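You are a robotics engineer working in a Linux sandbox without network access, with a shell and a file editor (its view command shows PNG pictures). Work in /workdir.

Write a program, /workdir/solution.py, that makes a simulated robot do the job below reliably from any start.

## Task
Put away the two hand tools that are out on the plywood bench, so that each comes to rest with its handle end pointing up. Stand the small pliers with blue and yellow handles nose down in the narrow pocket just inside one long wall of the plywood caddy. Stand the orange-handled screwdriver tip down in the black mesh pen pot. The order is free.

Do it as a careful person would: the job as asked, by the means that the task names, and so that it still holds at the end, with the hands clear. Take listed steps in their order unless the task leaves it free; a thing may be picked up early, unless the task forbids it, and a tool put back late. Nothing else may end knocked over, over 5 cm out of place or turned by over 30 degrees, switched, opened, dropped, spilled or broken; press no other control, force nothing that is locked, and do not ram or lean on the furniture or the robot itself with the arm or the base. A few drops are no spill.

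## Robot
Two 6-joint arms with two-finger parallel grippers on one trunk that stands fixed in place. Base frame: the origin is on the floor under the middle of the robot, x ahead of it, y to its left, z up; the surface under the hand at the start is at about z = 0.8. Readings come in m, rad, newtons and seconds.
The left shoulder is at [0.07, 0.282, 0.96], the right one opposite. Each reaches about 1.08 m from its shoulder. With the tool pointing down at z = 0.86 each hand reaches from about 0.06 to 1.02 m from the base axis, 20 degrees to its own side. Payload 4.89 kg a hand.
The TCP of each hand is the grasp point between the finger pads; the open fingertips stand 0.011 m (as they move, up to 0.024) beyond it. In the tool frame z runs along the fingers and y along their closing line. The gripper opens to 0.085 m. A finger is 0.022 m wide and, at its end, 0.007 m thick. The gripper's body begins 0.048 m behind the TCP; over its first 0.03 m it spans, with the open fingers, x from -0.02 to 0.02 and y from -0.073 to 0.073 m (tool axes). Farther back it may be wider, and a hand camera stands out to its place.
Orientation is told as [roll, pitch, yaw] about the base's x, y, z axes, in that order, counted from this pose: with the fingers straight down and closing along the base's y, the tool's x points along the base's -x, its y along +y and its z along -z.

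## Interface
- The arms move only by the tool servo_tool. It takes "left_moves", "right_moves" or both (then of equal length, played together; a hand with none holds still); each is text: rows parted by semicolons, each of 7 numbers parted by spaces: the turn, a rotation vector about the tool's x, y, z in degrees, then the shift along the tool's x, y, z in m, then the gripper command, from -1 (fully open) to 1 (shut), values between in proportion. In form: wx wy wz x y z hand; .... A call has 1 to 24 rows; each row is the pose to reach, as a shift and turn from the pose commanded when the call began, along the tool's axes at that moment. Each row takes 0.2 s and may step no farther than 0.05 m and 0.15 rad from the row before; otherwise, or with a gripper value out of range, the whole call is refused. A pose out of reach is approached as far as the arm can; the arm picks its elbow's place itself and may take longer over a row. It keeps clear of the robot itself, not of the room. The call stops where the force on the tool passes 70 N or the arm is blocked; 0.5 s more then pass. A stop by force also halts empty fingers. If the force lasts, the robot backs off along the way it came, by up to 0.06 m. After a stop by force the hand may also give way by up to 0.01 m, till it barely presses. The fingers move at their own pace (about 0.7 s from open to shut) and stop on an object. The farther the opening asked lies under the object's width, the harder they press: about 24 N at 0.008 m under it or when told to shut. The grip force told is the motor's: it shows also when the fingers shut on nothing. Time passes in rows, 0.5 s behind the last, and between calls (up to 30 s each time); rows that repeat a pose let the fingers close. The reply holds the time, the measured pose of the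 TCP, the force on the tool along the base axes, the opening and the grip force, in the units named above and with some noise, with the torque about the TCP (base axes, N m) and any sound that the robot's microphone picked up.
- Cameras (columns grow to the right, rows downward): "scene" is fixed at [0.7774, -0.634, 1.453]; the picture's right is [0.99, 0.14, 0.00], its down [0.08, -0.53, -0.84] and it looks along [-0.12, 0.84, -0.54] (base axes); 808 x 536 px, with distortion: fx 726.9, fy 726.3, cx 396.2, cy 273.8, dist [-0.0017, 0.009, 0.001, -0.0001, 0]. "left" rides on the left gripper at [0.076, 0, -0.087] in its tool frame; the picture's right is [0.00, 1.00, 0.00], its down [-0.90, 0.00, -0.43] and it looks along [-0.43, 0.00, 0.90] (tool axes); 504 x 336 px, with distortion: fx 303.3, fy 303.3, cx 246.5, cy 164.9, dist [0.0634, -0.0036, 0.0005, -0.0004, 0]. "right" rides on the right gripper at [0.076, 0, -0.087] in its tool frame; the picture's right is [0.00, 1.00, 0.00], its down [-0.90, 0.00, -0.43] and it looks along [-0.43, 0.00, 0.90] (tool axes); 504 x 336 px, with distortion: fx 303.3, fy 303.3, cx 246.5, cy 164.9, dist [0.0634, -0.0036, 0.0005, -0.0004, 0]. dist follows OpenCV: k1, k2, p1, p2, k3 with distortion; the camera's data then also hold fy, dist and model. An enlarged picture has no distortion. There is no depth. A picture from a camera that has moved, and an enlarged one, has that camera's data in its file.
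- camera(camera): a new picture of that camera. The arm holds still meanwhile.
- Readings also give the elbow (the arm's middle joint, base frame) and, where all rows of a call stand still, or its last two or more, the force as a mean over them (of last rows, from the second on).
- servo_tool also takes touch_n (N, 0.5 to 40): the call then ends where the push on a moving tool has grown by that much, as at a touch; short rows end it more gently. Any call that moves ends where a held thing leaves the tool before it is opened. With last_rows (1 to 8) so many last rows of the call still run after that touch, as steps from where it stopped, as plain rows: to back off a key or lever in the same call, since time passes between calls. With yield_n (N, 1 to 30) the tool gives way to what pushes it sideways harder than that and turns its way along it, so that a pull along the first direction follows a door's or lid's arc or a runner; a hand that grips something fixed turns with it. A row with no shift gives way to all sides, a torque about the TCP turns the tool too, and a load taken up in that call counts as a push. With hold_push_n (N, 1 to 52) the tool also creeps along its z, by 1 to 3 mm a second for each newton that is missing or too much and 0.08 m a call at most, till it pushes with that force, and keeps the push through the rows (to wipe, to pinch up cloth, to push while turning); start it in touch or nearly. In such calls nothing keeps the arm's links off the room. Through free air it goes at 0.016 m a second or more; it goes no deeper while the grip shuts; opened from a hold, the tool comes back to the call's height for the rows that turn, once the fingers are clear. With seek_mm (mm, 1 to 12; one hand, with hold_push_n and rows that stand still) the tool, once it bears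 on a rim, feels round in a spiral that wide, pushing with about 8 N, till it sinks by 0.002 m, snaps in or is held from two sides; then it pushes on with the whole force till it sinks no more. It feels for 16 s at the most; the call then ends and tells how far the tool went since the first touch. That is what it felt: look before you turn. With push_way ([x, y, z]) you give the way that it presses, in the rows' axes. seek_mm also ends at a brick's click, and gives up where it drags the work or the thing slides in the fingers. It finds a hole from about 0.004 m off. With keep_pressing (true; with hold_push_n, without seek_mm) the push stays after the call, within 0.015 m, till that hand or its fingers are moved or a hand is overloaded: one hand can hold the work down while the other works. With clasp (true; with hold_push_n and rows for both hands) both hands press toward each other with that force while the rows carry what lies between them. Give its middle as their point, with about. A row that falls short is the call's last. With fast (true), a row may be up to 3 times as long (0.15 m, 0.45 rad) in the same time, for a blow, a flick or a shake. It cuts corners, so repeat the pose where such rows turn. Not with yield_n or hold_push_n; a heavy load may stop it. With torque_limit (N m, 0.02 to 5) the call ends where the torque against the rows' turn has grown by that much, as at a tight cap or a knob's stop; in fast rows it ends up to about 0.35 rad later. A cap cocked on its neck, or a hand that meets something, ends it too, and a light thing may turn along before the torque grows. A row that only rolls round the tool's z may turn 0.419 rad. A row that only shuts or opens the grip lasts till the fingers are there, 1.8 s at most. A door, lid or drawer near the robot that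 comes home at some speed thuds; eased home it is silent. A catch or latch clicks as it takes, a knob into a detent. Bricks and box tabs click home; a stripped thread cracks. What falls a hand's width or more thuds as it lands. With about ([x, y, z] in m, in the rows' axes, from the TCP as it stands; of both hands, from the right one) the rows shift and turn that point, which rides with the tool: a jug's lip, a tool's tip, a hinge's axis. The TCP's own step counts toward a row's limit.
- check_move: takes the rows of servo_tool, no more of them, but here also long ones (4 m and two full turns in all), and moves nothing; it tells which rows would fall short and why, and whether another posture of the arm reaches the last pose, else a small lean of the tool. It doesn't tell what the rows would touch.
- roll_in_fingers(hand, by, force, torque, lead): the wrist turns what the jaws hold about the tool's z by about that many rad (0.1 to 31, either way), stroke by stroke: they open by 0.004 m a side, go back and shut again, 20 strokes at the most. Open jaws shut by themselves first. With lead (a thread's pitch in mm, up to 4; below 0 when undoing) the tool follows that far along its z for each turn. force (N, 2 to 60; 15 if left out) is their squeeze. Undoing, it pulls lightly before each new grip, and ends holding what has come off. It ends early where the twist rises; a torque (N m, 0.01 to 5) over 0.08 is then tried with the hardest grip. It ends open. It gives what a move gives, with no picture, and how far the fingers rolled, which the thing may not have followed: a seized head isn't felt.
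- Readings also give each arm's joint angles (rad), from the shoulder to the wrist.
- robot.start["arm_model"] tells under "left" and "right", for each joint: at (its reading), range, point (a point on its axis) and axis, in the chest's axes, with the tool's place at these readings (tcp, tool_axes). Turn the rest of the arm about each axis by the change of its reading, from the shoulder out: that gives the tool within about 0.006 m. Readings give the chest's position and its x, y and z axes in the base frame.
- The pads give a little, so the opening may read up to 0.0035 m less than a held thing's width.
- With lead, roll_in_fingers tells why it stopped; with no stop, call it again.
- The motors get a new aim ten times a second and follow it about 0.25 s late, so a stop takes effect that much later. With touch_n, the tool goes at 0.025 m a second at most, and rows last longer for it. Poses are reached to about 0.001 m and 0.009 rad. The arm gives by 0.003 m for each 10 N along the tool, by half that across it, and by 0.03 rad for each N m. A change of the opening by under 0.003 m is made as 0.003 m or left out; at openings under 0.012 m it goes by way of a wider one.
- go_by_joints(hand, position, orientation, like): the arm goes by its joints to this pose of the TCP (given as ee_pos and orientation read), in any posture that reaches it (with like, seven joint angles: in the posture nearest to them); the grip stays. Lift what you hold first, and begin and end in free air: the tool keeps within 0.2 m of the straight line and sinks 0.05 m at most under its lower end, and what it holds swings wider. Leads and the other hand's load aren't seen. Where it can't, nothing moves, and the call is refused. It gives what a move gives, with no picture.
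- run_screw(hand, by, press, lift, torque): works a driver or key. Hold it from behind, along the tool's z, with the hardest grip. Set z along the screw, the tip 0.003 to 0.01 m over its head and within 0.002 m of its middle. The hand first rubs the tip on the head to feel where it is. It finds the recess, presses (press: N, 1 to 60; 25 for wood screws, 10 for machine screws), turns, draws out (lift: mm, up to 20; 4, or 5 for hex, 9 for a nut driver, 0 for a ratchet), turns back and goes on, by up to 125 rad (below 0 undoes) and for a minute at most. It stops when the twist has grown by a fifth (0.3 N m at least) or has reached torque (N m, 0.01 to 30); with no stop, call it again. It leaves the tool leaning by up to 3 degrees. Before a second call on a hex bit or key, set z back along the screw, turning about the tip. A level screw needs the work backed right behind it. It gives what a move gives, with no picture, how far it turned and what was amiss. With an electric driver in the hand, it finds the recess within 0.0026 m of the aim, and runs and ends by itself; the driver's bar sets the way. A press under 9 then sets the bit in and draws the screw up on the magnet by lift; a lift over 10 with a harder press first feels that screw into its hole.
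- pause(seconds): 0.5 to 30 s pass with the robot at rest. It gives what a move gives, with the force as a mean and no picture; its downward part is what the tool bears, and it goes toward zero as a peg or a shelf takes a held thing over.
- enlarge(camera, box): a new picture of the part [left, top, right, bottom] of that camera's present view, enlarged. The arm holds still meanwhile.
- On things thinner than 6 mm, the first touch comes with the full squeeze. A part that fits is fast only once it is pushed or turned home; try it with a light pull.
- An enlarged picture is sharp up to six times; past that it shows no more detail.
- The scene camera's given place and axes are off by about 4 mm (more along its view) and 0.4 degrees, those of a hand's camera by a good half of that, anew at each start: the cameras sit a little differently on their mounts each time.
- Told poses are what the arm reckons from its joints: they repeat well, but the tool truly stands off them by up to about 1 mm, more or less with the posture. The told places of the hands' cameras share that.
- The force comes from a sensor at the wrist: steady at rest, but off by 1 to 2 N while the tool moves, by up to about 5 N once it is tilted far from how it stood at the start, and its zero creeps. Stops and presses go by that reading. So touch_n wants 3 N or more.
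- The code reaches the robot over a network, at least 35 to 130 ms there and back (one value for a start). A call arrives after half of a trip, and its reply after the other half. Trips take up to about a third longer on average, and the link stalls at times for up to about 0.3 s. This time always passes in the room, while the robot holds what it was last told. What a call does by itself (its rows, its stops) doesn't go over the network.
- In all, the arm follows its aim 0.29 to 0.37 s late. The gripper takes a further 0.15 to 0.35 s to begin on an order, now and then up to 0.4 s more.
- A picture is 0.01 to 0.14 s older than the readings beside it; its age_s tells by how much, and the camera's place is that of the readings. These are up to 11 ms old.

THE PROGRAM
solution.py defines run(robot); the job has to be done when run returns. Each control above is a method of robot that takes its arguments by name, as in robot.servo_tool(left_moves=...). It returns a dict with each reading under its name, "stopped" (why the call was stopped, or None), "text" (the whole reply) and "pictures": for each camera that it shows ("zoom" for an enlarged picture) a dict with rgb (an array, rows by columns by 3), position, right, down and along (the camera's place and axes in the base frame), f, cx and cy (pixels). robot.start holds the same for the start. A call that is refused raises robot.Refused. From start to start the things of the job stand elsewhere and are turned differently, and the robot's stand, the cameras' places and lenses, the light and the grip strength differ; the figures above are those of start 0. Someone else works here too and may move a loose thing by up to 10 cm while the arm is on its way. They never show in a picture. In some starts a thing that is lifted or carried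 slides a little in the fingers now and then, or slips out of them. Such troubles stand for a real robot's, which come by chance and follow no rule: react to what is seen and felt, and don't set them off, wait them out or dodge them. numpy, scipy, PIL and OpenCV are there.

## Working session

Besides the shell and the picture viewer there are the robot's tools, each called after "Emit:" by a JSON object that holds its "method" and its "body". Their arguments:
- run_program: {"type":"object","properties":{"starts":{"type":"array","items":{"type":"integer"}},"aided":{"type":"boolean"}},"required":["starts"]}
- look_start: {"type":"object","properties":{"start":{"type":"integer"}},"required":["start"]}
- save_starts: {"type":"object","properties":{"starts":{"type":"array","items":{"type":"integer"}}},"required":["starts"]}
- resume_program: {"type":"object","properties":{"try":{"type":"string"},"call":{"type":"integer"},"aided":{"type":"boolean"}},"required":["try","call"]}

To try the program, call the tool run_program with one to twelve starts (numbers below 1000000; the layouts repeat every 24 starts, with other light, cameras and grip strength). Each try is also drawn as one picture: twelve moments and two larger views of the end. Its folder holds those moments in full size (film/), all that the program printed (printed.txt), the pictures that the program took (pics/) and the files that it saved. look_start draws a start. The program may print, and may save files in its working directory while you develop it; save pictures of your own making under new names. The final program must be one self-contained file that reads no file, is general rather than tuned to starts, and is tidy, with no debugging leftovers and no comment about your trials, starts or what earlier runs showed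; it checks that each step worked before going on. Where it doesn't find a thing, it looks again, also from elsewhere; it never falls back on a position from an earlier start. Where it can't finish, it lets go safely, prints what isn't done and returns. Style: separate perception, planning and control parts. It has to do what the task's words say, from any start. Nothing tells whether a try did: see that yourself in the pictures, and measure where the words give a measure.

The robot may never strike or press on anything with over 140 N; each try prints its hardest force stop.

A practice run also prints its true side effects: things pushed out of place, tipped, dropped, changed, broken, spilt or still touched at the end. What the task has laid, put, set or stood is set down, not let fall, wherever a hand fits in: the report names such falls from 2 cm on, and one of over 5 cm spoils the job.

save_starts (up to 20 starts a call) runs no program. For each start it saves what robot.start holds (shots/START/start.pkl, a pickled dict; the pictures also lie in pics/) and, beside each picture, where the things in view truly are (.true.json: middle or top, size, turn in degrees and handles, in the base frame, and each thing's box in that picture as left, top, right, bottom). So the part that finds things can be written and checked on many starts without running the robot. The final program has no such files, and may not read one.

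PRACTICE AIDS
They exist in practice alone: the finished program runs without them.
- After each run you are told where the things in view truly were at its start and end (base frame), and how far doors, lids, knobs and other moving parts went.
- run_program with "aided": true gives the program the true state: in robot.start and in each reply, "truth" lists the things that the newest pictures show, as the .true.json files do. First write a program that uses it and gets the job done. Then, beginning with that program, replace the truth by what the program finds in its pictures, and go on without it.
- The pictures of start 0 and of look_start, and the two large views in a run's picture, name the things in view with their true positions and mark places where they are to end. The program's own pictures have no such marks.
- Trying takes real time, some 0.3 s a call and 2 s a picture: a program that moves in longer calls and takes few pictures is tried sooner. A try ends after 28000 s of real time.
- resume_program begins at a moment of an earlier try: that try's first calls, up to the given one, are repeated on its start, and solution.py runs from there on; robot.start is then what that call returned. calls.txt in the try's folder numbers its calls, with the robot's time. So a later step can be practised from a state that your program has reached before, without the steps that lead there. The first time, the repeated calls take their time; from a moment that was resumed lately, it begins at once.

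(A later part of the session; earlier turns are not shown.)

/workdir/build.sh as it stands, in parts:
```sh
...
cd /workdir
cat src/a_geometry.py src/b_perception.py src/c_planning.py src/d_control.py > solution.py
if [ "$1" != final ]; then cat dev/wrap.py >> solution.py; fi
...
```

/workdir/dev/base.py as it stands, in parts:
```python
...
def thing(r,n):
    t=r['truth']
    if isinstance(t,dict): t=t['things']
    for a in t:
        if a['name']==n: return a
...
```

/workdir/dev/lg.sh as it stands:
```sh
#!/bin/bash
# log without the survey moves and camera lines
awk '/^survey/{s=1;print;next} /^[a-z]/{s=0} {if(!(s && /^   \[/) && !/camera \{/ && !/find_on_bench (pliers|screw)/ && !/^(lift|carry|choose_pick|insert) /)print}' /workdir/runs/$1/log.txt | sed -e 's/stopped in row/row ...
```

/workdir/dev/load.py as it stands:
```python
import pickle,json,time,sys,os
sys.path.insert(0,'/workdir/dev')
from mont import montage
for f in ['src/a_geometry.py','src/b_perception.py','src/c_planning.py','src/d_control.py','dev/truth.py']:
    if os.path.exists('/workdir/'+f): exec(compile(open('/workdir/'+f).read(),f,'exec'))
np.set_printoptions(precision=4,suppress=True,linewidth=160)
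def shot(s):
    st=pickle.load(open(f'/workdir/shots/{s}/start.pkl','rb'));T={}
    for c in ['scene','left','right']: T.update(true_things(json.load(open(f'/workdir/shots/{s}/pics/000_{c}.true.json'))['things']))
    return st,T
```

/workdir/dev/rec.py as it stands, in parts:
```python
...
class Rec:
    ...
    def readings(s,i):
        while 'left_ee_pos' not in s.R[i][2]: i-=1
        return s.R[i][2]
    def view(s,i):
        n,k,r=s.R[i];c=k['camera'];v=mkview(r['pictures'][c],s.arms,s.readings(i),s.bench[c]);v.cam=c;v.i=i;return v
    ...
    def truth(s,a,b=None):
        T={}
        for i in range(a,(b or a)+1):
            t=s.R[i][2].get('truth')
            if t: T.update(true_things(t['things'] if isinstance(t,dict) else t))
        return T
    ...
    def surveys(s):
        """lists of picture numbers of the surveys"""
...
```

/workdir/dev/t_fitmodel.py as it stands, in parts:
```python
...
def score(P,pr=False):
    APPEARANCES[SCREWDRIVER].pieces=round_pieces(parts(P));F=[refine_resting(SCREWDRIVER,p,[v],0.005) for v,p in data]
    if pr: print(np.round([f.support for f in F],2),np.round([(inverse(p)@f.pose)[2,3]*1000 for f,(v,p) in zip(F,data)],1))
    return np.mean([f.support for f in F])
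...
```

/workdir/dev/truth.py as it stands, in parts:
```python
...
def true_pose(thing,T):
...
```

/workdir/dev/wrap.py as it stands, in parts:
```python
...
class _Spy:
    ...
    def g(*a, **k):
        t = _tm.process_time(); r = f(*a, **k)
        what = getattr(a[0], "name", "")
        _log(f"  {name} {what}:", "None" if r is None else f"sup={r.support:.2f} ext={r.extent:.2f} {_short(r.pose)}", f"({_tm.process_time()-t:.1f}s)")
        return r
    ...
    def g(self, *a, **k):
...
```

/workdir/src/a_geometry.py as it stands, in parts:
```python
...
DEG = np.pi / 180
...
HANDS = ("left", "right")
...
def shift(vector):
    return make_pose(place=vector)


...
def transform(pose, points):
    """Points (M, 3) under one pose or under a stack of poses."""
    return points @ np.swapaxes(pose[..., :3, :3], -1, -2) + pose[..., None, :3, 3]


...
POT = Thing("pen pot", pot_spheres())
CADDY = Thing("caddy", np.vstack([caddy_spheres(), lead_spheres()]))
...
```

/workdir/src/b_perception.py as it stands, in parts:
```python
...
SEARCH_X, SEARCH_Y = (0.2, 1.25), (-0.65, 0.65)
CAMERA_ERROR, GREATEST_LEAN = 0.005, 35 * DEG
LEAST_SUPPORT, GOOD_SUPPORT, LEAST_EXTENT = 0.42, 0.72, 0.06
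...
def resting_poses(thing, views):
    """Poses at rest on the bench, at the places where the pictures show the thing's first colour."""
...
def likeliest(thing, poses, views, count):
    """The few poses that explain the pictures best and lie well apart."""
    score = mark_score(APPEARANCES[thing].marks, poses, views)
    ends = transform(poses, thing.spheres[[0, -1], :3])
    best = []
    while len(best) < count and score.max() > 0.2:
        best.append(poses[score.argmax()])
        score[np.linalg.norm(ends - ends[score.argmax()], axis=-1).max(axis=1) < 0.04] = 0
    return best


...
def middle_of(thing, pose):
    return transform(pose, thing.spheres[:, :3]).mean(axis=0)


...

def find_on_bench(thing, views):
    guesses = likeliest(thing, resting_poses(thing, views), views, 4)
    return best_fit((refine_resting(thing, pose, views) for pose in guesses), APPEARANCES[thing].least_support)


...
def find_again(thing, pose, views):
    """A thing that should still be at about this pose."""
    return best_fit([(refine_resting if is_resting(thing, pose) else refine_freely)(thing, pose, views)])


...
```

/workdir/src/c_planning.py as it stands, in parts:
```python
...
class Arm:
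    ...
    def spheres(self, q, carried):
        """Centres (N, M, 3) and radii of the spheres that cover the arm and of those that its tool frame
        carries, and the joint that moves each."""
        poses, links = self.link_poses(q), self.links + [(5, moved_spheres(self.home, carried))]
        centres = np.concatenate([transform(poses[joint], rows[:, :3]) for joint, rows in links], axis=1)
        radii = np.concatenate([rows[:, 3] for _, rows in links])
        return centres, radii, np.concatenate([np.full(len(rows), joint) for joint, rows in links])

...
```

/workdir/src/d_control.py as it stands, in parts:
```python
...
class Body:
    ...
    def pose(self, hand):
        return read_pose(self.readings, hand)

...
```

```bash
cd /workdir && cat dev/truth.py && cat > /tmp/a.py <<'E'
exec(open('/workdir/dev/rec.py').read())
R=Rec('010_start45')
ims=[]
for i in (36,57,78):
    v=R.view(i); t=R.R[i][2].get('truth'); t=t['things'] if isinstance(t,dict) else t
    for x in t:
        if 'plier' in x['name']: print(i,json.dumps(x)[:700])
    ims.append(cv2.resize(np.uint8(np.clip(v.rgb[...,::-1]*1.3,0,255)),None,fx=1,fy=1))
for i in range(36,63):
    t=R.R[i][2].get('truth')
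    if t:
        t=t['things'] if isinstance(t,dict) else t
        for x in t:
            if 'plier' in x['name']: print(i,R.R[i][0],{k:x[k] for k in x if k in('middle','turn','turn_deg','parts','joints')})
cv2.imwrite('dev/m1.png',np.hstack(ims))
E
python /tmp/a.py
```

```text
def true_things(things):
    return {t['name']:t for t in things}
def true_pose(thing,T):
    if thing is PLIERS:
        t=T['small pliers'];h=T['pliers handle'];yaw=np.radians(t['yaw'])
        if abs(t['tilt'])<20:
            p=np.array(h['pivot']);return shift([p[0],p[1],p[2]-0.036])@turn(Z,yaw-np.pi/2)
        return None
    if thing is SCREWDRIVER:
        t=T['cross screwdriver'];c=np.array(t['centre']);yaw=np.radians(t['yaw']);a=np.array([np.cos(yaw),np.sin(yaw),0])
        p=c+0.102*a
        return shift([p[0],p[1],BENCH_Z])@turn(Z,yaw+np.pi)@SCREWDRIVER.lying
    if thing is POT:
        c=T['pen pot']['centre'];return shift([c[0],c[1],BENCH_Z])
    if thing is CADDY:
        if 'front pocket of the caddy' in T:
            c=T['front pocket of the caddy']['top'];return shift([c[0],c[1],BENCH_Z])
        c=T['laptop']['centre'];return shift([c[0]+0.363,c[1]+0.3545,BENCH_Z])
def box_pts(c,h,top):
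    g=lattice(np.arange(c[0]-h[0],c[0]+h[0]+1e-4,0.005),np.arange(c[1]-h[1],c[1]+h[1]+1e-4,0.005),np.arange(top,0.8,-0.01))
    return g
def true_clutter(caddy):
    o=caddy[:3,3]-[0.917,0.018,0]
    P=np.vstack([box_pts(o+[0.66,0.28,0],[0.045,0.03],0.832),box_pts(o+[0.86,0.3,0],[0.0125,0.0125],0.897),box_pts(o+[0.9,0.385,0],[0.035,0.035],0.895),box_pts(o+[0.99,0.38,0],[0.035,0.035],0.895),box_pts(o+[0.554,-0.337,0],[0.109,0.155],0.817)])
    return with_radius(P,0.003)
36 {"name": "small pliers", "centre": [0.705, 0.022, 0.806], "size": [0.033, 0.012, 0.113], "yaw": -56.0, "tilt": 90, "foot_top_z": [0.8, 0.812]}
36 {"name": "pliers handle", "centre": [0.706, 0.049, 0.806], "moves": "turns", "axis": [0.0, 0.0, 1.0], "pivot": [0.683, 0.018, 0.806], "now": 0.0, "shut_open": [0.0, 28.0]}
57 {"name": "small pliers", "centre": [0.723, 0.064, 0.806], "size": [0.033, 0.012, 0.113], "yaw": -44.0, "tilt": 90, "foot_top_z": [0.8, 0.812]}
57 {"name": "pliers handle", "centre": [0.712, 0.093, 0.806], "moves": "turns", "axis": [0.0, 0.0, 1.0], "pivot": [0.703, 0.056, 0.806], "now": 9.5, "shut_open": [0.0, 28.0]}
78 {"name": "small pliers", "centre": [0.719, 0.06, 0.806], "size": [0.033, 0.012, 0.113], "yaw": -40.0, "tilt": 90, "foot_top_z": [0.8, 0.812]}
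78 {"name": "pliers handle", "centre": [0.712, 0.086, 0.806], "moves": "turns", "axis": [0.0, 0.0, 1.0], "pivot": [0.699, 0.05, 0.806], "now": 0.0, "shut_open": [0.0, 28.0]}
36 camera {}
36 camera {}
37 servo_tool {}
37 servo_tool {}
38 servo_tool {}
38 servo_tool {}
39 servo_tool {}
39 servo_tool {}
40 servo_tool {}
40 servo_tool {}
41 servo_tool {}
41 servo_tool {}
42 servo_tool {}
42 servo_tool {}
43 servo_tool {}
43 servo_tool {}
44 servo_tool {}
45 servo_tool {}
46 camera {}
47 camera {}
48 camera {}
49 servo_tool {}
49 servo_tool {}
50 servo_tool {}
50 servo_tool {}
51 camera {}
51 camera {}
52 camera {}
52 camera {}
53 servo_tool {}
53 servo_tool {}
54 servo_tool {}
55 servo_tool {}
56 servo_tool {}
56 servo_tool {}
57 camera {}
57 camera {}
58 servo_tool {}
58 servo_tool {}
59 servo_tool {}
59 servo_tool {}
60 servo_tool {}
60 servo_tool {}
61 servo_tool {}
61 servo_tool {}
62 servo_tool {}
62 servo_tool {}
```

View /workdir/dev/m1.png

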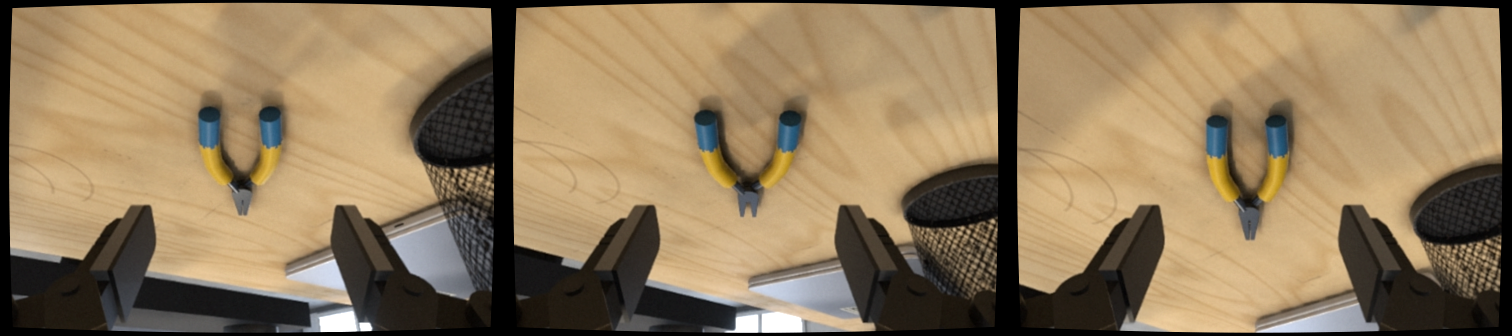

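```bash
cd /workdir && cat > /tmp/a.py <<'E'
exec(open('/workdir/dev/rec.py').read())
R=Rec('010_start45')
for i in list(range(36,44))+list(range(57,64))+list(range(78,84)):
    t=R.R[i][2].get('truth')
    if t:
        t=t['things'] if isinstance(t,dict) else t
        d={x['name']:x for x in t}
        if 'small pliers' in d and 'pliers handle' in d:
            r=R.readings(i)
            print(i,R.R[i][0],d['small pliers']['centre'],d['small pliers']['yaw'],d['small pliers']['tilt'],d['pliers handle']['pivot'],d['pliers handle']['now'],r['left_ee_pos'],r['left_opening'],r['left_grip_force'],r['left_contact_force'],r['left_torque'])
print(R.R[39][2]['text'])
E
python /tmp/a.py; ls runs/010_start45/film | head -20; cat runs/010_start45/calls.txt | sed -n 36,42p | cut -c1-200
```

```text
36 camera [0.705, 0.022, 0.806] -56.0 90 [0.683, 0.018, 0.806] 0.0 [0.7515, 0.0618, 0.8797] 0.0732 0.0 [-0.5, -1.1, -1.5] [0.06, 0.06, -0.04]
37 servo_tool [0.705, 0.022, 0.806] -56.0 90 [0.683, 0.018, 0.806] 0.0 [0.7474, 0.0641, 0.8791] 0.0732 0.1 [-0.1, 0.4, -1.8] [-0.15, 0.1, 0.04]
38 servo_tool [0.728, 0.072, 0.806] -6.0 90 [0.717, 0.053, 0.806] 0.0 [0.7367, 0.057, 0.8257] 0.0732 0.0 [0.5, -0.4, -1.3] [-0.02, 0.15, -0.05]
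39 servo_tool [0.732, 0.058, 0.806] -31.0 88 [0.714, 0.045, 0.805] 9.5 [0.7367, 0.0572, 0.8281] 0.0124 36.3 [-0.9, 0.0, 3.8] [-0.13, 0.12, 0.04]
40 servo_tool [0.723, 0.064, 0.806] -44.0 90 [0.703, 0.056, 0.806] 9.5 [0.7367, 0.0571, 0.8282] 0.0732 0.1 [-0.6, 0.1, -1.8] [-0.11, 0.05, 0.01]
41 servo_tool [0.723, 0.064, 0.806] -44.0 90 [0.703, 0.056, 0.806] 9.5 [0.7368, 0.0571, 0.8282] 0.0732 0.0 [-0.8, 0.1, -2.0] [-0.12, 0.04, 0.01]
42 servo_tool [0.723, 0.064, 0.806] -44.0 90 [0.703, 0.056, 0.806] 9.5 [0.747, 0.0645, 0.8743] 0.0732 0.1 [-0.6, 0.0, -1.8] [-0.13, 0.05, 0.02]
43 servo_tool [0.723, 0.064, 0.806] -44.0 90 [0.703, 0.056, 0.806] 9.5 [0.7469, 0.0644, 0.8742] 0.0732 0.1 [-0.7, 0.0, -1.4] [-0.11, 0.03, 0.02]
57 camera [0.723, 0.064, 0.806] -44.0 90 [0.703, 0.056, 0.806] 9.5 [0.753, 0.1174, 0.8775] 0.0732 0.1 [-0.7, -0.5, -1.1] [0.0, 0.0, 0.02]
58 servo_tool [0.723, 0.064, 0.806] -44.0 90 [0.703, 0.056, 0.806] 9.5 [0.757, 0.1146, 0.8785] 0.0732 0.1 [-0.3, -0.5, -1.1] [0.0, 0.05, -0.02]
59 servo_tool [0.723, 0.064, 0.806] -44.0 90 [0.703, 0.056, 0.806] 9.5 [0.7474, 0.1042, 0.8259] 0.0732 0.1 [-0.3, -0.2, -1.7] [-0.09, 0.05, 0.03]
60 servo_tool [0.719, 0.062, 0.806] -44.0 90 [0.699, 0.053, 0.806] -0.0 [0.7475, 0.1045, 0.8274] 0.0453 35.9 [0.5, -0.2, 2.8] [-0.12, 0.03, -0.02]
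61 servo_tool [0.719, 0.06, 0.806] -40.0 90 [0.699, 0.05, 0.806] 0.0 [0.7469, 0.1036, 0.8565] 0.0109 1.7 [0.2, -0.8, -1.3] [0.0, 0.13, -0.08]
62 servo_tool [0.719, 0.06, 0.806] -40.0 90 [0.699, 0.05, 0.806] 0.0 [0.7469, 0.1036, 0.8564] 0.0 28.4 [0.2, -0.7, -1.3] [0.0, 0.12, -0.07]
63 servo_tool [0.719, 0.06, 0.806] -40.0 90 [0.699, 0.05, 0.806] 0.0 [0.7554, 0.1122, 0.9052] 0.0 29.3 [0.0, -0.7, -1.9] [-0.02, 0.1, -0.05]
78 camera [0.719, 0.06, 0.806] -40.0 90 [0.699, 0.05, 0.806] 0.0 [0.7479, 0.104, 0.8802] 0.0728 0.0 [-0.1, -0.5, -0.4] [0.02, 0.04, 0.01]
79 servo_tool [0.719, 0.06, 0.806] -40.0 90 [0.699, 0.05, 0.806] 0.0 [0.7431, 0.1057, 0.88] 0.0728 0.1 [0.9, 0.0, -1.3] [-0.07, 0.17, -0.05]
80 servo_tool [0.719, 0.06, 0.806] -40.0 90 [0.699, 0.05, 0.806] 0.0 [0.7372, 0.0973, 0.8247] 0.0728 0.0 [0.6, -0.4, -0.6] [0.02, 0.12, -0.04]
81 servo_tool [0.718, 0.06, 0.806] -39.0 90 [0.699, 0.05, 0.806] -0.0 [0.7373, 0.0973, 0.8253] 0.048 37.0 [0.4, -0.1, -0.3] [0.0, 0.08, -0.03]
82 servo_tool [0.718, 0.06, 0.836] -39.0 90 [0.699, 0.05, 0.836] -0.0 [0.7371, 0.0972, 0.855] 0.048 36.2 [-0.7, -1.2, -2.1] [0.11, -0.04, -0.03]
83 camera [0.718, 0.06, 0.836] -39.0 90 [0.699, 0.05, 0.836] -0.0 [0.7371, 0.0972, 0.855] 0.048 36.2 [-0.7, -1.2, -2.1] [0.11, -0.04, -0.03]
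t: 89.6
left_ee_pos: [0.7367, 0.0572, 0.8281]
left_orientation: [0.002, -0.508, -2.529]
left_contact_force: [-0.9, 0.0, 3.8]
left_mean force: [-0.46, 0.26, 3.43]
left_torque: [-0.13, 0.12, 0.04]
left_opening: 0.0124
left_grip_force: 36.3
left_joint angles: [0.201, 0.972, 0.0, 0.922, 1.531, 1.208, -2.395]
left_elbow: [0.4029, 0.3432, 1.1999]
right_ee_pos: [0.4343, -0.3396, 1.2117]
right_orientation: [-0.002, -0.517, 0.822]
right_contact_force: [2.0, -0.2, 0.3]
right_mean force: [2.04, -0.43, 0.27]
right_torque: [-0.03, 0.25, 0.14]
right_opening: 0.0853
right_grip_force: 0.0
right_joint angles: [-0.499, -0.548, 0.0, 1.899, 1.494, 1.072, -1.285]
right_elbow: [-0.131, -0.3082, 1.3228]
left joints allow a turn about the tool's z of: [0.524, -5.411]
chest position: [-0.0001, 0.0, 0.9598]
chest axes: [[1.0, 0.0, 0.0001], [0.0, 1.0, 0.0], [-0.0001, 0.0, 1.0]]
00_0s.png
01_23s.png
02_41s.png
03_62s.png
04_82s.png
05_103s.png
06_130s.png
07_168s.png
08_198s.png
09_245s.png
10_265s.png
11_310s.png
36 81.8 s camera
37 83.3 s servo_tool
38 87.3 s servo_tool
39 89.6 s servo_tool
40 91.8 s servo_tool
41 92.8 s servo_tool
42 95.2 s servo_tool
```

```bash
cd /workdir && dev/lg.sh 010_start28 | sed -n 22,90p
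```

```text
 find_in_hand pliers: sup=0.87 ext=0.22 [0.9215 0.0173 0.881 ] z[-0.001 0.084 0.997] y[-0.01 0.996 -0.084]
 find_pocket : sup=0.83 ext=1.10 [0.9219 0.0199 0.8007] z[-0. -0.001 1. ] y[-0. 1. 0.001]
 [24] t=52.1 right rows=14 pos=[0.9127 0.0239 0.9231] open=0.048 F=[0.9, 0.6, -0.1] 
 find_in_hand pliers: sup=0.88 ext=0.21 [0.9222 0.0157 0.822 ] z[-0.001 0.096 0.995] y[ 0.005 0.995 -0.096]
 find_pocket : sup=0.86 ext=1.09 [0.9214 0.0195 0.8005] z[-0. -0.001 1. ] y[0.001 1. 0.001]
 [26] t=55.8 right rows=19 pos=[0.9118 0.023 0.907 ] open=0.048 F=[0.8, 0.1, 2.1] stop=row 15: TOUCH
release ['right']
 [27] t=57.1 right rows=1 pos=[0.9117 0.0234 0.9072] open=0.0564 F=[0.7, 1.7, 1.6] 
 [28] t=59.4 right rows=8 pos=[0.8853 0.0251 0.9493] open=0.0564 F=[0.5, 0.4, 0.5] 
survey []
 find_on_bench caddy: sup=0.59 ext=13.07 [0.9151 0.0119 0.8 ] z[ 0. -0. 1.] y[-0.006 1. 0. ] (1.4s)
 find_tool screwdriver: sup=0.81 ext=2.45 [0.8344 0.133 0.8155] z[-0.137 -0.991 0. ] y[ 0.991 -0.137 -0. ] (1.0s)
 find_tool pliers: sup=0.75 ext=0.95 [0.9169 0.0199 0.8 ] z[0. 0. 1.] y[-0.001 1. -0. ] (1.1s)
 find_on_bench pen pot: sup=0.72 ext=2.71 [ 0.7272 -0.1157 0.8 ] z[-0. 0. 1.] y[ 0.141 0.99 -0. ]
 pick right cost=2.26 pen=0.97 open=0.058 grip=[-0.0115 0. 0.156 ] z[ 0.996 0. -0.087] y[ 0. -1. 0.] (1.8s)
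take ['screwdriver']
 [41] t=89.2 right rows=1 pos=[ 0.4342 -0.3387 1.2114] open=0.0584 F=[0.1, 0.4, 0.3] 
 [42] t=94.7 right rows=24 pos=[ 0.8102 -0.0416 0.9049] open=0.0584 F=[-0.3, 0.1, -0.3] 
 [43] t=96.0 right rows=3 pos=[ 0.8125 -0.0239 0.8824] open=0.0584 F=[-0.2, 0.1, -0.4] 
 find_again screwdriver: sup=0.91 ext=0.51 [0.8421 0.1318 0.8155] z[-0.165 -0.986 0. ] y[ 0.986 -0.165 -0. ]
 [45] t=97.4 right rows=3 pos=[ 0.8158 -0.0244 0.8814] open=0.0584 F=[-0.7, 0.3, 0.0] 
 [46] t=101.3 right rows=16 pos=[ 0.8163 -0.0222 0.8271] open=0.0584 F=[0.2, 0.2, 0.5] 
 [47] t=102.9 right rows=1 pos=[ 0.8162 -0.0222 0.8272] open=0.0332 F=[0.0, 0.1, 0.5] 
 [48] t=104.8 right rows=6 pos=[ 0.816 -0.0221 0.857 ] open=0.0332 F=[-0.4, -0.3, -1.6] 
 find_in_hand screwdriver: sup=0.80 ext=0.40 [0.8403 0.1322 0.8397] z[-0.145 -0.989 0.03 ] y[ 0.989 -0.144 0.039]
 route clear=True gap=0.026 q0=[ 0.3 0.98 0.85 1.87 1.49 -1.1 ] q1=[0.03 0.99 0.47 0.39 0.72 0.4 ]
 [50] t=110.6 right rows=24 pos=[ 0.7024 -0.0855 1.0752] open=0.0332 F=[-2.3, -0.9, 0.4] 
 carried to 26
 find_in_hand screwdriver: sup=0.74 ext=1.10 [ 0.716 -0.1027 0.9182] z[-0.134 0.155 0.979] y[-0.69 -0.723 0.02 ]
 find_again pen pot: None
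 find_on_bench pen pot: None
 SETBACK in insert: the pen pot is not in sight
recover []
 [54] t=112.6 left rows=1 pos=[0.4348 0.3392 1.2131] open=0.0852 F=[-0.3, 0.0, -0.2] 
 [55] t=113.5 right rows=1 pos=[ 0.7023 -0.0855 1.0752] open=0.0332 F=[-2.6, -0.9, 0.1] 
 [56] t=115.4 right rows=6 pos=[ 0.7 -0.0829 1.105 ] open=0.0332 F=[-2.4, -0.8, 0.0] 
lay_down ['right']
 route clear=True gap=0.030 q0=[0.03 1.01 0.34 0.29 0.72 0.4 ] q1=[0.84 0.68 1.4 2.15 1.72 1.9 ]
 [57] t=120.0 right rows=18 pos=[0.4714 0.1878 0.8683] open=0.0332 F=[0.2, 0.1, -0.9] 
 carried to 6
 [58] t=123.8 right rows=24 pos=[0.4716 0.1879 0.827 ] open=0.0332 F=[0.3, 0.6, -0.2] stop=row 16: TOUCH
release ['right']
 [59] t=125.3 right rows=1 pos=[0.4716 0.1879 0.827 ] open=0.0488 F=[-0.2, 0.1, 0.0] 
 [60] t=127.6 right rows=8 pos=[0.4634 0.1905 0.8761] open=0.0488 F=[-0.3, 0.7, -0.1] 
 [61] t=129.9 right rows=8 pos=[0.4595 0.1906 0.9265] open=0.0488 F=[0.2, 0.4, 0.1] 
survey []
 find_on_bench caddy: sup=0.59 ext=13.08 [0.9155 0.012 0.8 ] z[ 0. -0. 1.] y[-0.009 1. 0. ] (1.4s)
 find_tool screwdriver: sup=0.81 ext=2.03 [0.5516 0.043 0.8155] z[-0.499 0.867 0. ] y[-0.867 -0.499 0. ] (1.1s)
 find_tool pliers: sup=0.73 ext=0.95 [0.9165 0.0205 0.8 ] z[0. 0. 1.] y[-0.002 1. -0. ] (1.1s)
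 find_on_bench pen pot: sup=0.73 ext=2.23 [ 0.8129 -0.1657 0.8 ] z[-0. -0. 1.] y[0.087 0.996 0. ]
 pick right cost=1.04 pen=0.30 open=0.058 grip=[-0.0131 0. 0.1611] z[ 0.906 0. -0.423] y[ 0. -1. 0.] (1.8s)
take ['screwdriver']
 [74] t=159.3 right rows=1 pos=[ 0.4343 -0.3393 1.2114] open=0.058 F=[0.5, 0.0, 0.2] 
 [75] t=164.9 right rows=24 pos=[0.5055 0.1222 0.917 ] open=0.058 F=[0.2, 0.0, 0.1] 
 [76] t=166.6 right rows=5 pos=[0.4652 0.193 0.8829] open=0.058 F=[0.1, -0.4, -0.4] 
 find_again screwdriver: sup=0.78 ext=0.51 [0.5509 0.0539 0.8155] z[-0.513 0.858 0. ] y[-0.858 -0.513 -0. ]
 [78] t=168.0 right rows=3 pos=[0.4621 0.2025 0.882 ] open=0.058 F=[0.4, 0.0, -0.5] 
 [79] t=171.9 right rows=16 pos=[0.4681 0.1918 0.8288] open=0.058 F=[-0.1, 0.3, -0.4] 
 [80] t=173.2 right rows=1 pos=[0.4681 0.1918 0.8288] open=0.0336 F=[-0.1, 0.4, -0.2] 
 [81] t=175.2 right rows=6 pos=[0.4678 0.1926 0.8589] open=0.0336 F=[0.2, 0.5, -1.6] 
 find_in_hand screwdriver: sup=0.77 ext=0.40 [0.5511 0.0535 0.838 ] z[-0.512 0.859 0.029] y[-0.859 -0.511 -0.032]
 route clear=True gap=0.026 q0=[0.93 0.83 1.13 1.79 1.97 2. ] q1=[0.04 0.53 1.47 2.79 1.1 2.72]
 [83] t=180.7 right rows=23 pos=[ 0.843 -0.1448 1.0812] open=0.0336 F=[-0.1, 0.2, 0.2] 
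 carried to 18
 find_in_hand screwdriver: sup=0.68 ext=1.07 [ 0.8308 -0.159 0.918 ] z[0.149 0.14 0.979] y[-0.54 0.841 -0.038] (1.1s)
 find_again pen pot: sup=0.67 ext=1.14 [ 0.8154 -0.1661 0.8 ] z[-0. -0. 1.] y[0.195 0.981 0. ]
 [87] t=186.5 right rows=18 pos=[ 0.8475 -0.1447 1.0096] open=0.0336 F=[0.3, 0.4, 0.7] 
 find_in_hand screwdriver: sup=0.75 ext=1.02 [ 0.8279 -0.1566 0.8456] z[0.188 0.126 0.974] y[-0.483 0.875 -0.02 ]
 find_again pen pot: sup=0.60 ext=0.71 [ 0.8165 -0.1669 0.8 ] z[-0. -0. 1.] y[0.331 0.944 0. ]
```

```bash
cd /workdir && cat > dev/moves.py <<'E'
# when did things move (from truth), in aided runs
exec(open('/workdir/dev/rec.py').read())
import glob
for name in sys.argv[1:]:
    try: R=pickle.load(open(f'/workdir/runs/{name}/rec.pkl','rb'))
    except Exception as e: continue
    last={}
    for i,(n,k,r) in enumerate(R):
        t=r.get('truth')
        if not t: continue
        t=t['things'] if isinstance(t,dict) else t
        if 'left_ee_pos' in r: rd=r
        for x in t:
            if 'centre' not in x or 'handle' in x['name']: continue
            c=np.array(x['centre'])
            if x['name'] in last:
                d=np.linalg.norm(c-last[x['name']][0])
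                holding=any(rd[h+'_grip_force']>5 for h in HANDS) or last[x['name']][2]
                if d>0.008 and not (holding and ('pliers' in x['name'] or 'screw' in x['name'])):
                    print(name,i,last[x['name']][1],x['name'],last[x['name']][0],c,f'd={d:.3f}',x.get('yaw'),x.get('tilt'),'hands',[np.round(np.linalg.norm(np.array(rd[h+'_ee_pos'])-last[x['name']][0]),2) for h in HANDS])
            last[x['name']]=(c,i,any(rd[h+'_grip_force']>5 for h in HANDS))
E
python dev/moves.py $(ls runs | grep -E '^(007|008|009|010)') | cut -c1-200 | head -50
```

```text
009_start24 17 17 short coiled lead [1.028 0.182 0.826] [1.023 0.188 0.811] d=0.017 -90.0 0 hands [np.float64(0.34), np.float64(0.88)]
009_start24 18 17 short coiled lead [1.023 0.188 0.811] [1.028 0.182 0.826] d=0.017 -20.0 0 hands [np.float64(0.33), np.float64(0.89)]
009_start24 18 18 short coiled lead [1.028 0.182 0.826] [1.023 0.188 0.811] d=0.017 -90.0 0 hands [np.float64(0.33), np.float64(0.88)]
009_start24 19 18 short coiled lead [1.023 0.188 0.811] [1.028 0.182 0.826] d=0.017 -20.0 0 hands [np.float64(0.33), np.float64(0.89)]
009_start24 19 19 short coiled lead [1.028 0.182 0.826] [1.023 0.188 0.811] d=0.017 -90.0 0 hands [np.float64(0.33), np.float64(0.88)]
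009_start24 20 19 short coiled lead [1.023 0.188 0.811] [1.028 0.182 0.826] d=0.017 -20.0 0 hands [np.float64(0.29), np.float64(0.89)]
009_start24 20 20 short coiled lead [1.028 0.182 0.826] [1.023 0.188 0.811] d=0.017 -90.0 0 hands [np.float64(0.29), np.float64(0.88)]
009_start24 21 20 short coiled lead [1.023 0.188 0.811] [1.028 0.182 0.826] d=0.017 -20.0 0 hands [np.float64(0.29), np.float64(0.89)]
009_start24 21 21 short coiled lead [1.028 0.182 0.826] [1.023 0.188 0.811] d=0.017 -90.0 0 hands [np.float64(0.29), np.float64(0.88)]
009_start24 22 21 short coiled lead [1.023 0.188 0.811] [1.028 0.182 0.826] d=0.017 -20.0 0 hands [np.float64(0.29), np.float64(0.89)]
009_start24 22 22 short coiled lead [1.028 0.182 0.826] [1.023 0.188 0.811] d=0.017 -90.0 0 hands [np.float64(0.28), np.float64(0.88)]
009_start24 23 22 short coiled lead [1.023 0.188 0.811] [1.028 0.182 0.826] d=0.017 -20.0 0 hands [np.float64(0.3), np.float64(0.89)]
009_start24 23 23 short coiled lead [1.028 0.182 0.826] [1.023 0.188 0.811] d=0.017 -90.0 0 hands [np.float64(0.29), np.float64(0.88)]
009_start24 24 23 short coiled lead [1.023 0.188 0.811] [1.028 0.182 0.826] d=0.017 -20.0 0 hands [np.float64(0.3), np.float64(0.89)]
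009_start24 24 24 short coiled lead [1.028 0.182 0.826] [1.023 0.188 0.811] d=0.017 -90.0 0 hands [np.float64(0.29), np.float64(0.88)]
009_start24 25 24 short coiled lead [1.023 0.188 0.811] [1.028 0.182 0.826] d=0.017 -20.0 0 hands [np.float64(0.22), np.float64(0.89)]
009_start24 25 25 short coiled lead [1.028 0.182 0.826] [1.023 0.188 0.811] d=0.017 -90.0 0 hands [np.float64(0.2), np.float64(0.88)]
009_start24 26 25 short coiled lead [1.023 0.188 0.811] [1.028 0.182 0.826] d=0.017 -20.0 0 hands [np.float64(0.22), np.float64(0.89)]
009_start24 26 26 short coiled lead [1.028 0.182 0.826] [1.023 0.188 0.811] d=0.017 -90.0 0 hands [np.float64(0.2), np.float64(0.88)]
009_start24 27 26 short coiled lead [1.023 0.188 0.811] [1.028 0.182 0.826] d=0.017 -20.0 0 hands [np.float64(0.22), np.float64(0.89)]
009_start24 27 27 short coiled lead [1.028 0.182 0.826] [1.023 0.188 0.811] d=0.017 -90.0 0 hands [np.float64(0.2), np.float64(0.88)]
009_start24 28 27 short coiled lead [1.023 0.188 0.811] [1.028 0.182 0.826] d=0.017 -20.0 0 hands [np.float64(0.22), np.float64(0.89)]
009_start24 28 28 short coiled lead [1.028 0.182 0.826] [1.023 0.188 0.811] d=0.017 -90.0 0 hands [np.float64(0.2), np.float64(0.88)]
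009_start24 29 28 short coiled lead [1.023 0.188 0.811] [1.028 0.182 0.826] d=0.017 -20.0 0 hands [np.float64(0.17), np.float64(0.89)]
009_start24 29 29 short coiled lead [1.028 0.182 0.826] [1.023 0.188 0.811] d=0.017 -90.0 0 hands [np.float64(0.16), np.float64(0.88)]
009_start24 30 29 short coiled lead [1.023 0.188 0.811] [1.028 0.182 0.826] d=0.017 -20.0 0 hands [np.float64(0.17), np.float64(0.89)]
009_start24 30 30 short coiled lead [1.028 0.182 0.826] [1.023 0.188 0.811] d=0.017 -90.0 0 hands [np.float64(0.16), np.float64(0.88)]
009_start24 31 30 short coiled lead [1.023 0.188 0.811] [1.027 0.182 0.826] d=0.017 -20.0 0 hands [np.float64(0.16), np.float64(0.89)]
009_start24 31 31 short coiled lead [1.027 0.182 0.826] [1.023 0.188 0.811] d=0.017 -90.0 0 hands [np.float64(0.15), np.float64(0.88)]
009_start24 32 31 short coiled lead [1.023 0.188 0.811] [1.027 0.182 0.826] d=0.017 -20.0 0 hands [np.float64(0.16), np.float64(0.89)]
009_start24 32 32 short coiled lead [1.027 0.182 0.826] [1.023 0.188 0.811] d=0.017 -90.0 0 hands [np.float64(0.15), np.float64(0.88)]
009_start24 33 32 short coiled lead [1.023 0.188 0.811] [1.027 0.182 0.826] d=0.017 -20.0 0 hands [np.float64(0.2), np.float64(0.89)]
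009_start24 33 33 short coiled lead [1.027 0.182 0.826] [1.023 0.188 0.811] d=0.017 -90.0 0 hands [np.float64(0.18), np.float64(0.88)]
009_start24 45 45 short coiled lead [1.023 0.188 0.811] [1.027 0.182 0.826] d=0.017 -20.0 0 hands [np.float64(0.36), np.float64(0.89)]
009_start24 46 45 short coiled lead [1.027 0.182 0.826] [1.023 0.188 0.811] d=0.017 -90.0 0 hands [np.float64(0.36), np.float64(0.88)]
009_start24 46 46 short coiled lead [1.023 0.188 0.811] [1.027 0.182 0.826] d=0.017 -20.0 0 hands [np.float64(0.36), np.float64(0.89)]
009_start24 47 46 short coiled lead [1.027 0.182 0.826] [1.023 0.188 0.811] d=0.017 -90.0 0 hands [np.float64(0.36), np.float64(0.88)]
009_start24 47 47 short coiled lead [1.023 0.188 0.811] [1.027 0.182 0.826] d=0.017 -20.0 0 hands [np.float64(0.35), np.float64(0.89)]
009_start24 48 47 short coiled lead [1.027 0.182 0.826] [1.023 0.188 0.811] d=0.017 -90.0 0 hands [np.float64(0.36), np.float64(0.88)]
009_start24 48 48 short coiled lead [1.023 0.188 0.811] [1.027 0.182 0.826] d=0.017 -20.0 0 hands [np.float64(0.35), np.float64(0.89)]
009_start24 49 48 short coiled lead [1.027 0.182 0.826] [1.023 0.188 0.811] d=0.017 -90.0 0 hands [np.float64(0.36), np.float64(0.88)]
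009_start24 49 49 short coiled lead [1.023 0.188 0.811] [1.027 0.182 0.826] d=0.017 -20.0 0 hands [np.float64(0.35), np.float64(0.89)]
009_start24 50 49 short coiled lead [1.027 0.182 0.826] [1.023 0.188 0.811] d=0.017 -90.0 0 hands [np.float64(0.36), np.float64(0.88)]
009_start24 50 50 short coiled lead [1.023 0.188 0.811] [1.027 0.182 0.826] d=0.017 -20.0 0 hands [np.float64(0.36), np.float64(0.89)]
009_start24 51 50 short coiled lead [1.027 0.182 0.826] [1.023 0.188 0.811] d=0.017 -90.0 0 hands [np.float64(0.36), np.float64(0.88)]
009_start24 51 51 short coiled lead [1.023 0.188 0.811] [1.027 0.182 0.826] d=0.017 -20.0 0 hands [np.float64(0.36), np.float64(0.89)]
009_start24 52 52 short coiled lead [1.027 0.182 0.826] [1.023 0.188 0.811] d=0.017 -90.0 0 hands [np.float64(0.34), np.float64(0.88)]
009_start24 53 52 short coiled lead [1.023 0.188 0.811] [1.027 0.182 0.826] d=0.017 -20.0 0 hands [np.float64(0.35), np.float64(0.89)]
009_start24 53 53 short coiled lead [1.027 0.182 0.826] [1.023 0.188 0.811] d=0.017 -90.0 0 hands [np.float64(0.34), np.float64(0.88)]
009_start24 54 53 short coiled lead [1.023 0.188 0.811] [1.027 0.182 0.826] d=0.017 -20.0 0 hands [np.float64(0.35), np.float64(0.89)]Traceback (most recent call last):
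  File "/workdir/dev/moves.py", line 20, in <module>
    print(name,i,last[x['name']][1],x['name'],last[x['name']][0],c,f'd={d:.3f}',x.get('yaw'),x.get('tilt'),'hands',[np.round(np.linalg.norm(np.array(rd[h+'_ee_pos'])-last[x['name']][0]),2) for h in HANDS])
    ~~~~~^^^^^^^^^^^^^^^^^^^^^^^^^^^^^^^^^^^^^^^^^^^^^^^^^^^^^^^^^^^^^^^^^^^^^^^^^^^^^^^^^^^^^^^^^^^^^^^^^^^^^^^^^^^^^^^^^^^^^^^^^^^^^^^^^^^^^^^^^^^^^^^^^^^^^^^^^^^^^^^^^^^^^^^^^^^^^^^^^^^^^^^^^^^^^^^^^^^^
BrokenPipeError: [Errno 32] Broken pipe
```

```bash
cd /workdir && sed -i "s/if 'centre' not in x or 'handle' in x\['name'\]: continue/if 'centre' not in x or 'handle' in x['name'] or sum(y['name']==x['name'] for y in t)>1 or 'coiled' in x['name']: continue/; s/,'hands',\[np.round.*\])$/)/" dev/moves.py && python dev/moves.py $(ls runs | grep -E '^(009|010)') | cut -c1-150 | head -40
```

```text
009_start43 41 40 cross screwdriver [0.744 0.1   0.815] [0.813 0.041 0.815] d=0.091 -99.0 22
009_start45 43 42 small pliers [0.509 0.232 0.806] [0.48  0.198 0.806] d=0.045 -98.0 90
010_start28 42 41 pen pot [ 0.728 -0.112  0.849] [ 0.814 -0.162  0.849] d=0.099 100.0 0
010_start39 64 63 cross screwdriver [0.796 0.201 0.815] [0.757 0.118 0.815] d=0.092 79.0 0
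010_start45 38 37 small pliers [0.705 0.022 0.806] [0.728 0.072 0.806] d=0.055 -6.0 90
```

```bash
cd /workdir && cp -r src src_v2 && python - <<'E'
import re
def sub(f,a,b,n=1):
    s=open(f).read(); assert s.count(a)>=1,(f,a); open(f,'w').write(s.replace(a,b) if n==0 else s.replace(a,b,n))
B='src/b_perception.py';C='src/c_planning.py';D='src/d_control.py'
sub(B,'CAMERA_ERROR, GREATEST_LEAN = 0.005, 35 * DEG','CAMERA_ERROR, GREATEST_LEAN, NEARBY = 0.005, 28 * DEG, 0.13')
sub(B,'while len(best) < count and score.max() > 0.2:','while len(best) < count and score.max(initial=0) > 0.2:')
sub(B,'    return transform(pose, thing.spheres[:, :3]).mean(axis=0)\n','    return transform(pose, thing.spheres[:, :3].mean(axis=0)[None])[..., 0, :]\n')
sub(B,'''def find_on_bench(thing, views):
    guesses = likeliest(thing, resting_poses(thing, views), views, 4)
''','''def find_on_bench(thing, views, near=None):
    """A thing at rest anywhere on the bench, or only near a given pose."""
    poses = resting_poses(thing, views)
    if near is not None:
        poses = poses[np.linalg.norm(middle_of(thing, poses) - middle_of(thing, near), axis=1) < NEARBY]
    guesses = likeliest(thing, poses, views, 4)
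''')
E
cat > /tmp/a.py <<'E'
exec(open('/workdir/dev/rec.py').read())
import glob
rng=np.random.default_rng(0)
for name in ['010_start%d'%s for s in (24,25,28,29,35,39,43,45)]:
    R=Rec(name)
    cam=lambda i:R.R[i][1].get('camera') if i<len(R.R) else None
    sv=set(sum(R.surveys(),[]))
    sets=[i for i in range(len(R.R)) if (cam(i),cam(i+1),cam(i+2))==('left','right','scene') and i not in sv]
    for i in sets[:1]:
        views=[R.view(j) for j in (i,i+1,i+2)];T=R.truth(1,i+2)
        pot=true_pose(POT,T);cad=true_pose(CADDY,T)
        f=find_again(POT,pot,views);g=find_on_bench(POT,views,pot);c=find_again(CADDY,cad,views)
        s=lambda f:'None' if f is None else f'{f.support:.2f}/{f.extent:.2f}'
        out=[]
        for k in range(12):
            p=shift([rng.uniform(0.4,1.0),rng.uniform(-0.4,0.4),0.8])
            if np.linalg.norm(p[:2,3]-pot[:2,3])<0.18: continue
            h=find_again(POT,p,views) or find_on_bench(POT,views,p)
            if h: out.append((s(h),h.pose[:2,3].round(2)))
        print(name,i,'again',s(f),'near',s(g),g and (g.pose-pot)[:2,3],'caddy',s(c),'false',out)
E
python /tmp/a.py
```

```text
010_start24 50 again 0.61/1.32 near 0.61/1.33 [ 0.003  -0.0037] caddy 0.50/6.26 false []
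010_start25 97 again 0.68/1.26 near 0.69/1.26 [-0.0019 -0.0022] caddy 0.54/7.29 false []
010_start28 51 again 0.65/0.57 near 0.65/0.55 [ 0.0001 -0.0006] caddy 0.64/3.50 false []
010_start29 75 again 0.66/1.04 near 0.67/1.01 [-0.0019  0.0022] caddy 0.47/4.62 false []
010_start35 51 again 0.72/1.16 near 0.72/1.16 [ 0.0026 -0.0019] caddy 0.54/6.88 false []
010_start39 113 again 0.60/1.22 near 0.59/1.21 [ 0.0027 -0.0013] caddy 0.59/5.55 false []
010_start43 50 again 0.51/1.40 near 0.51/1.39 [-0.0004 -0.0006] caddy 0.54/5.99 false []
010_start45 114 again 0.59/1.16 near 0.59/1.17 [0.0094 0.0009] caddy None false []
```

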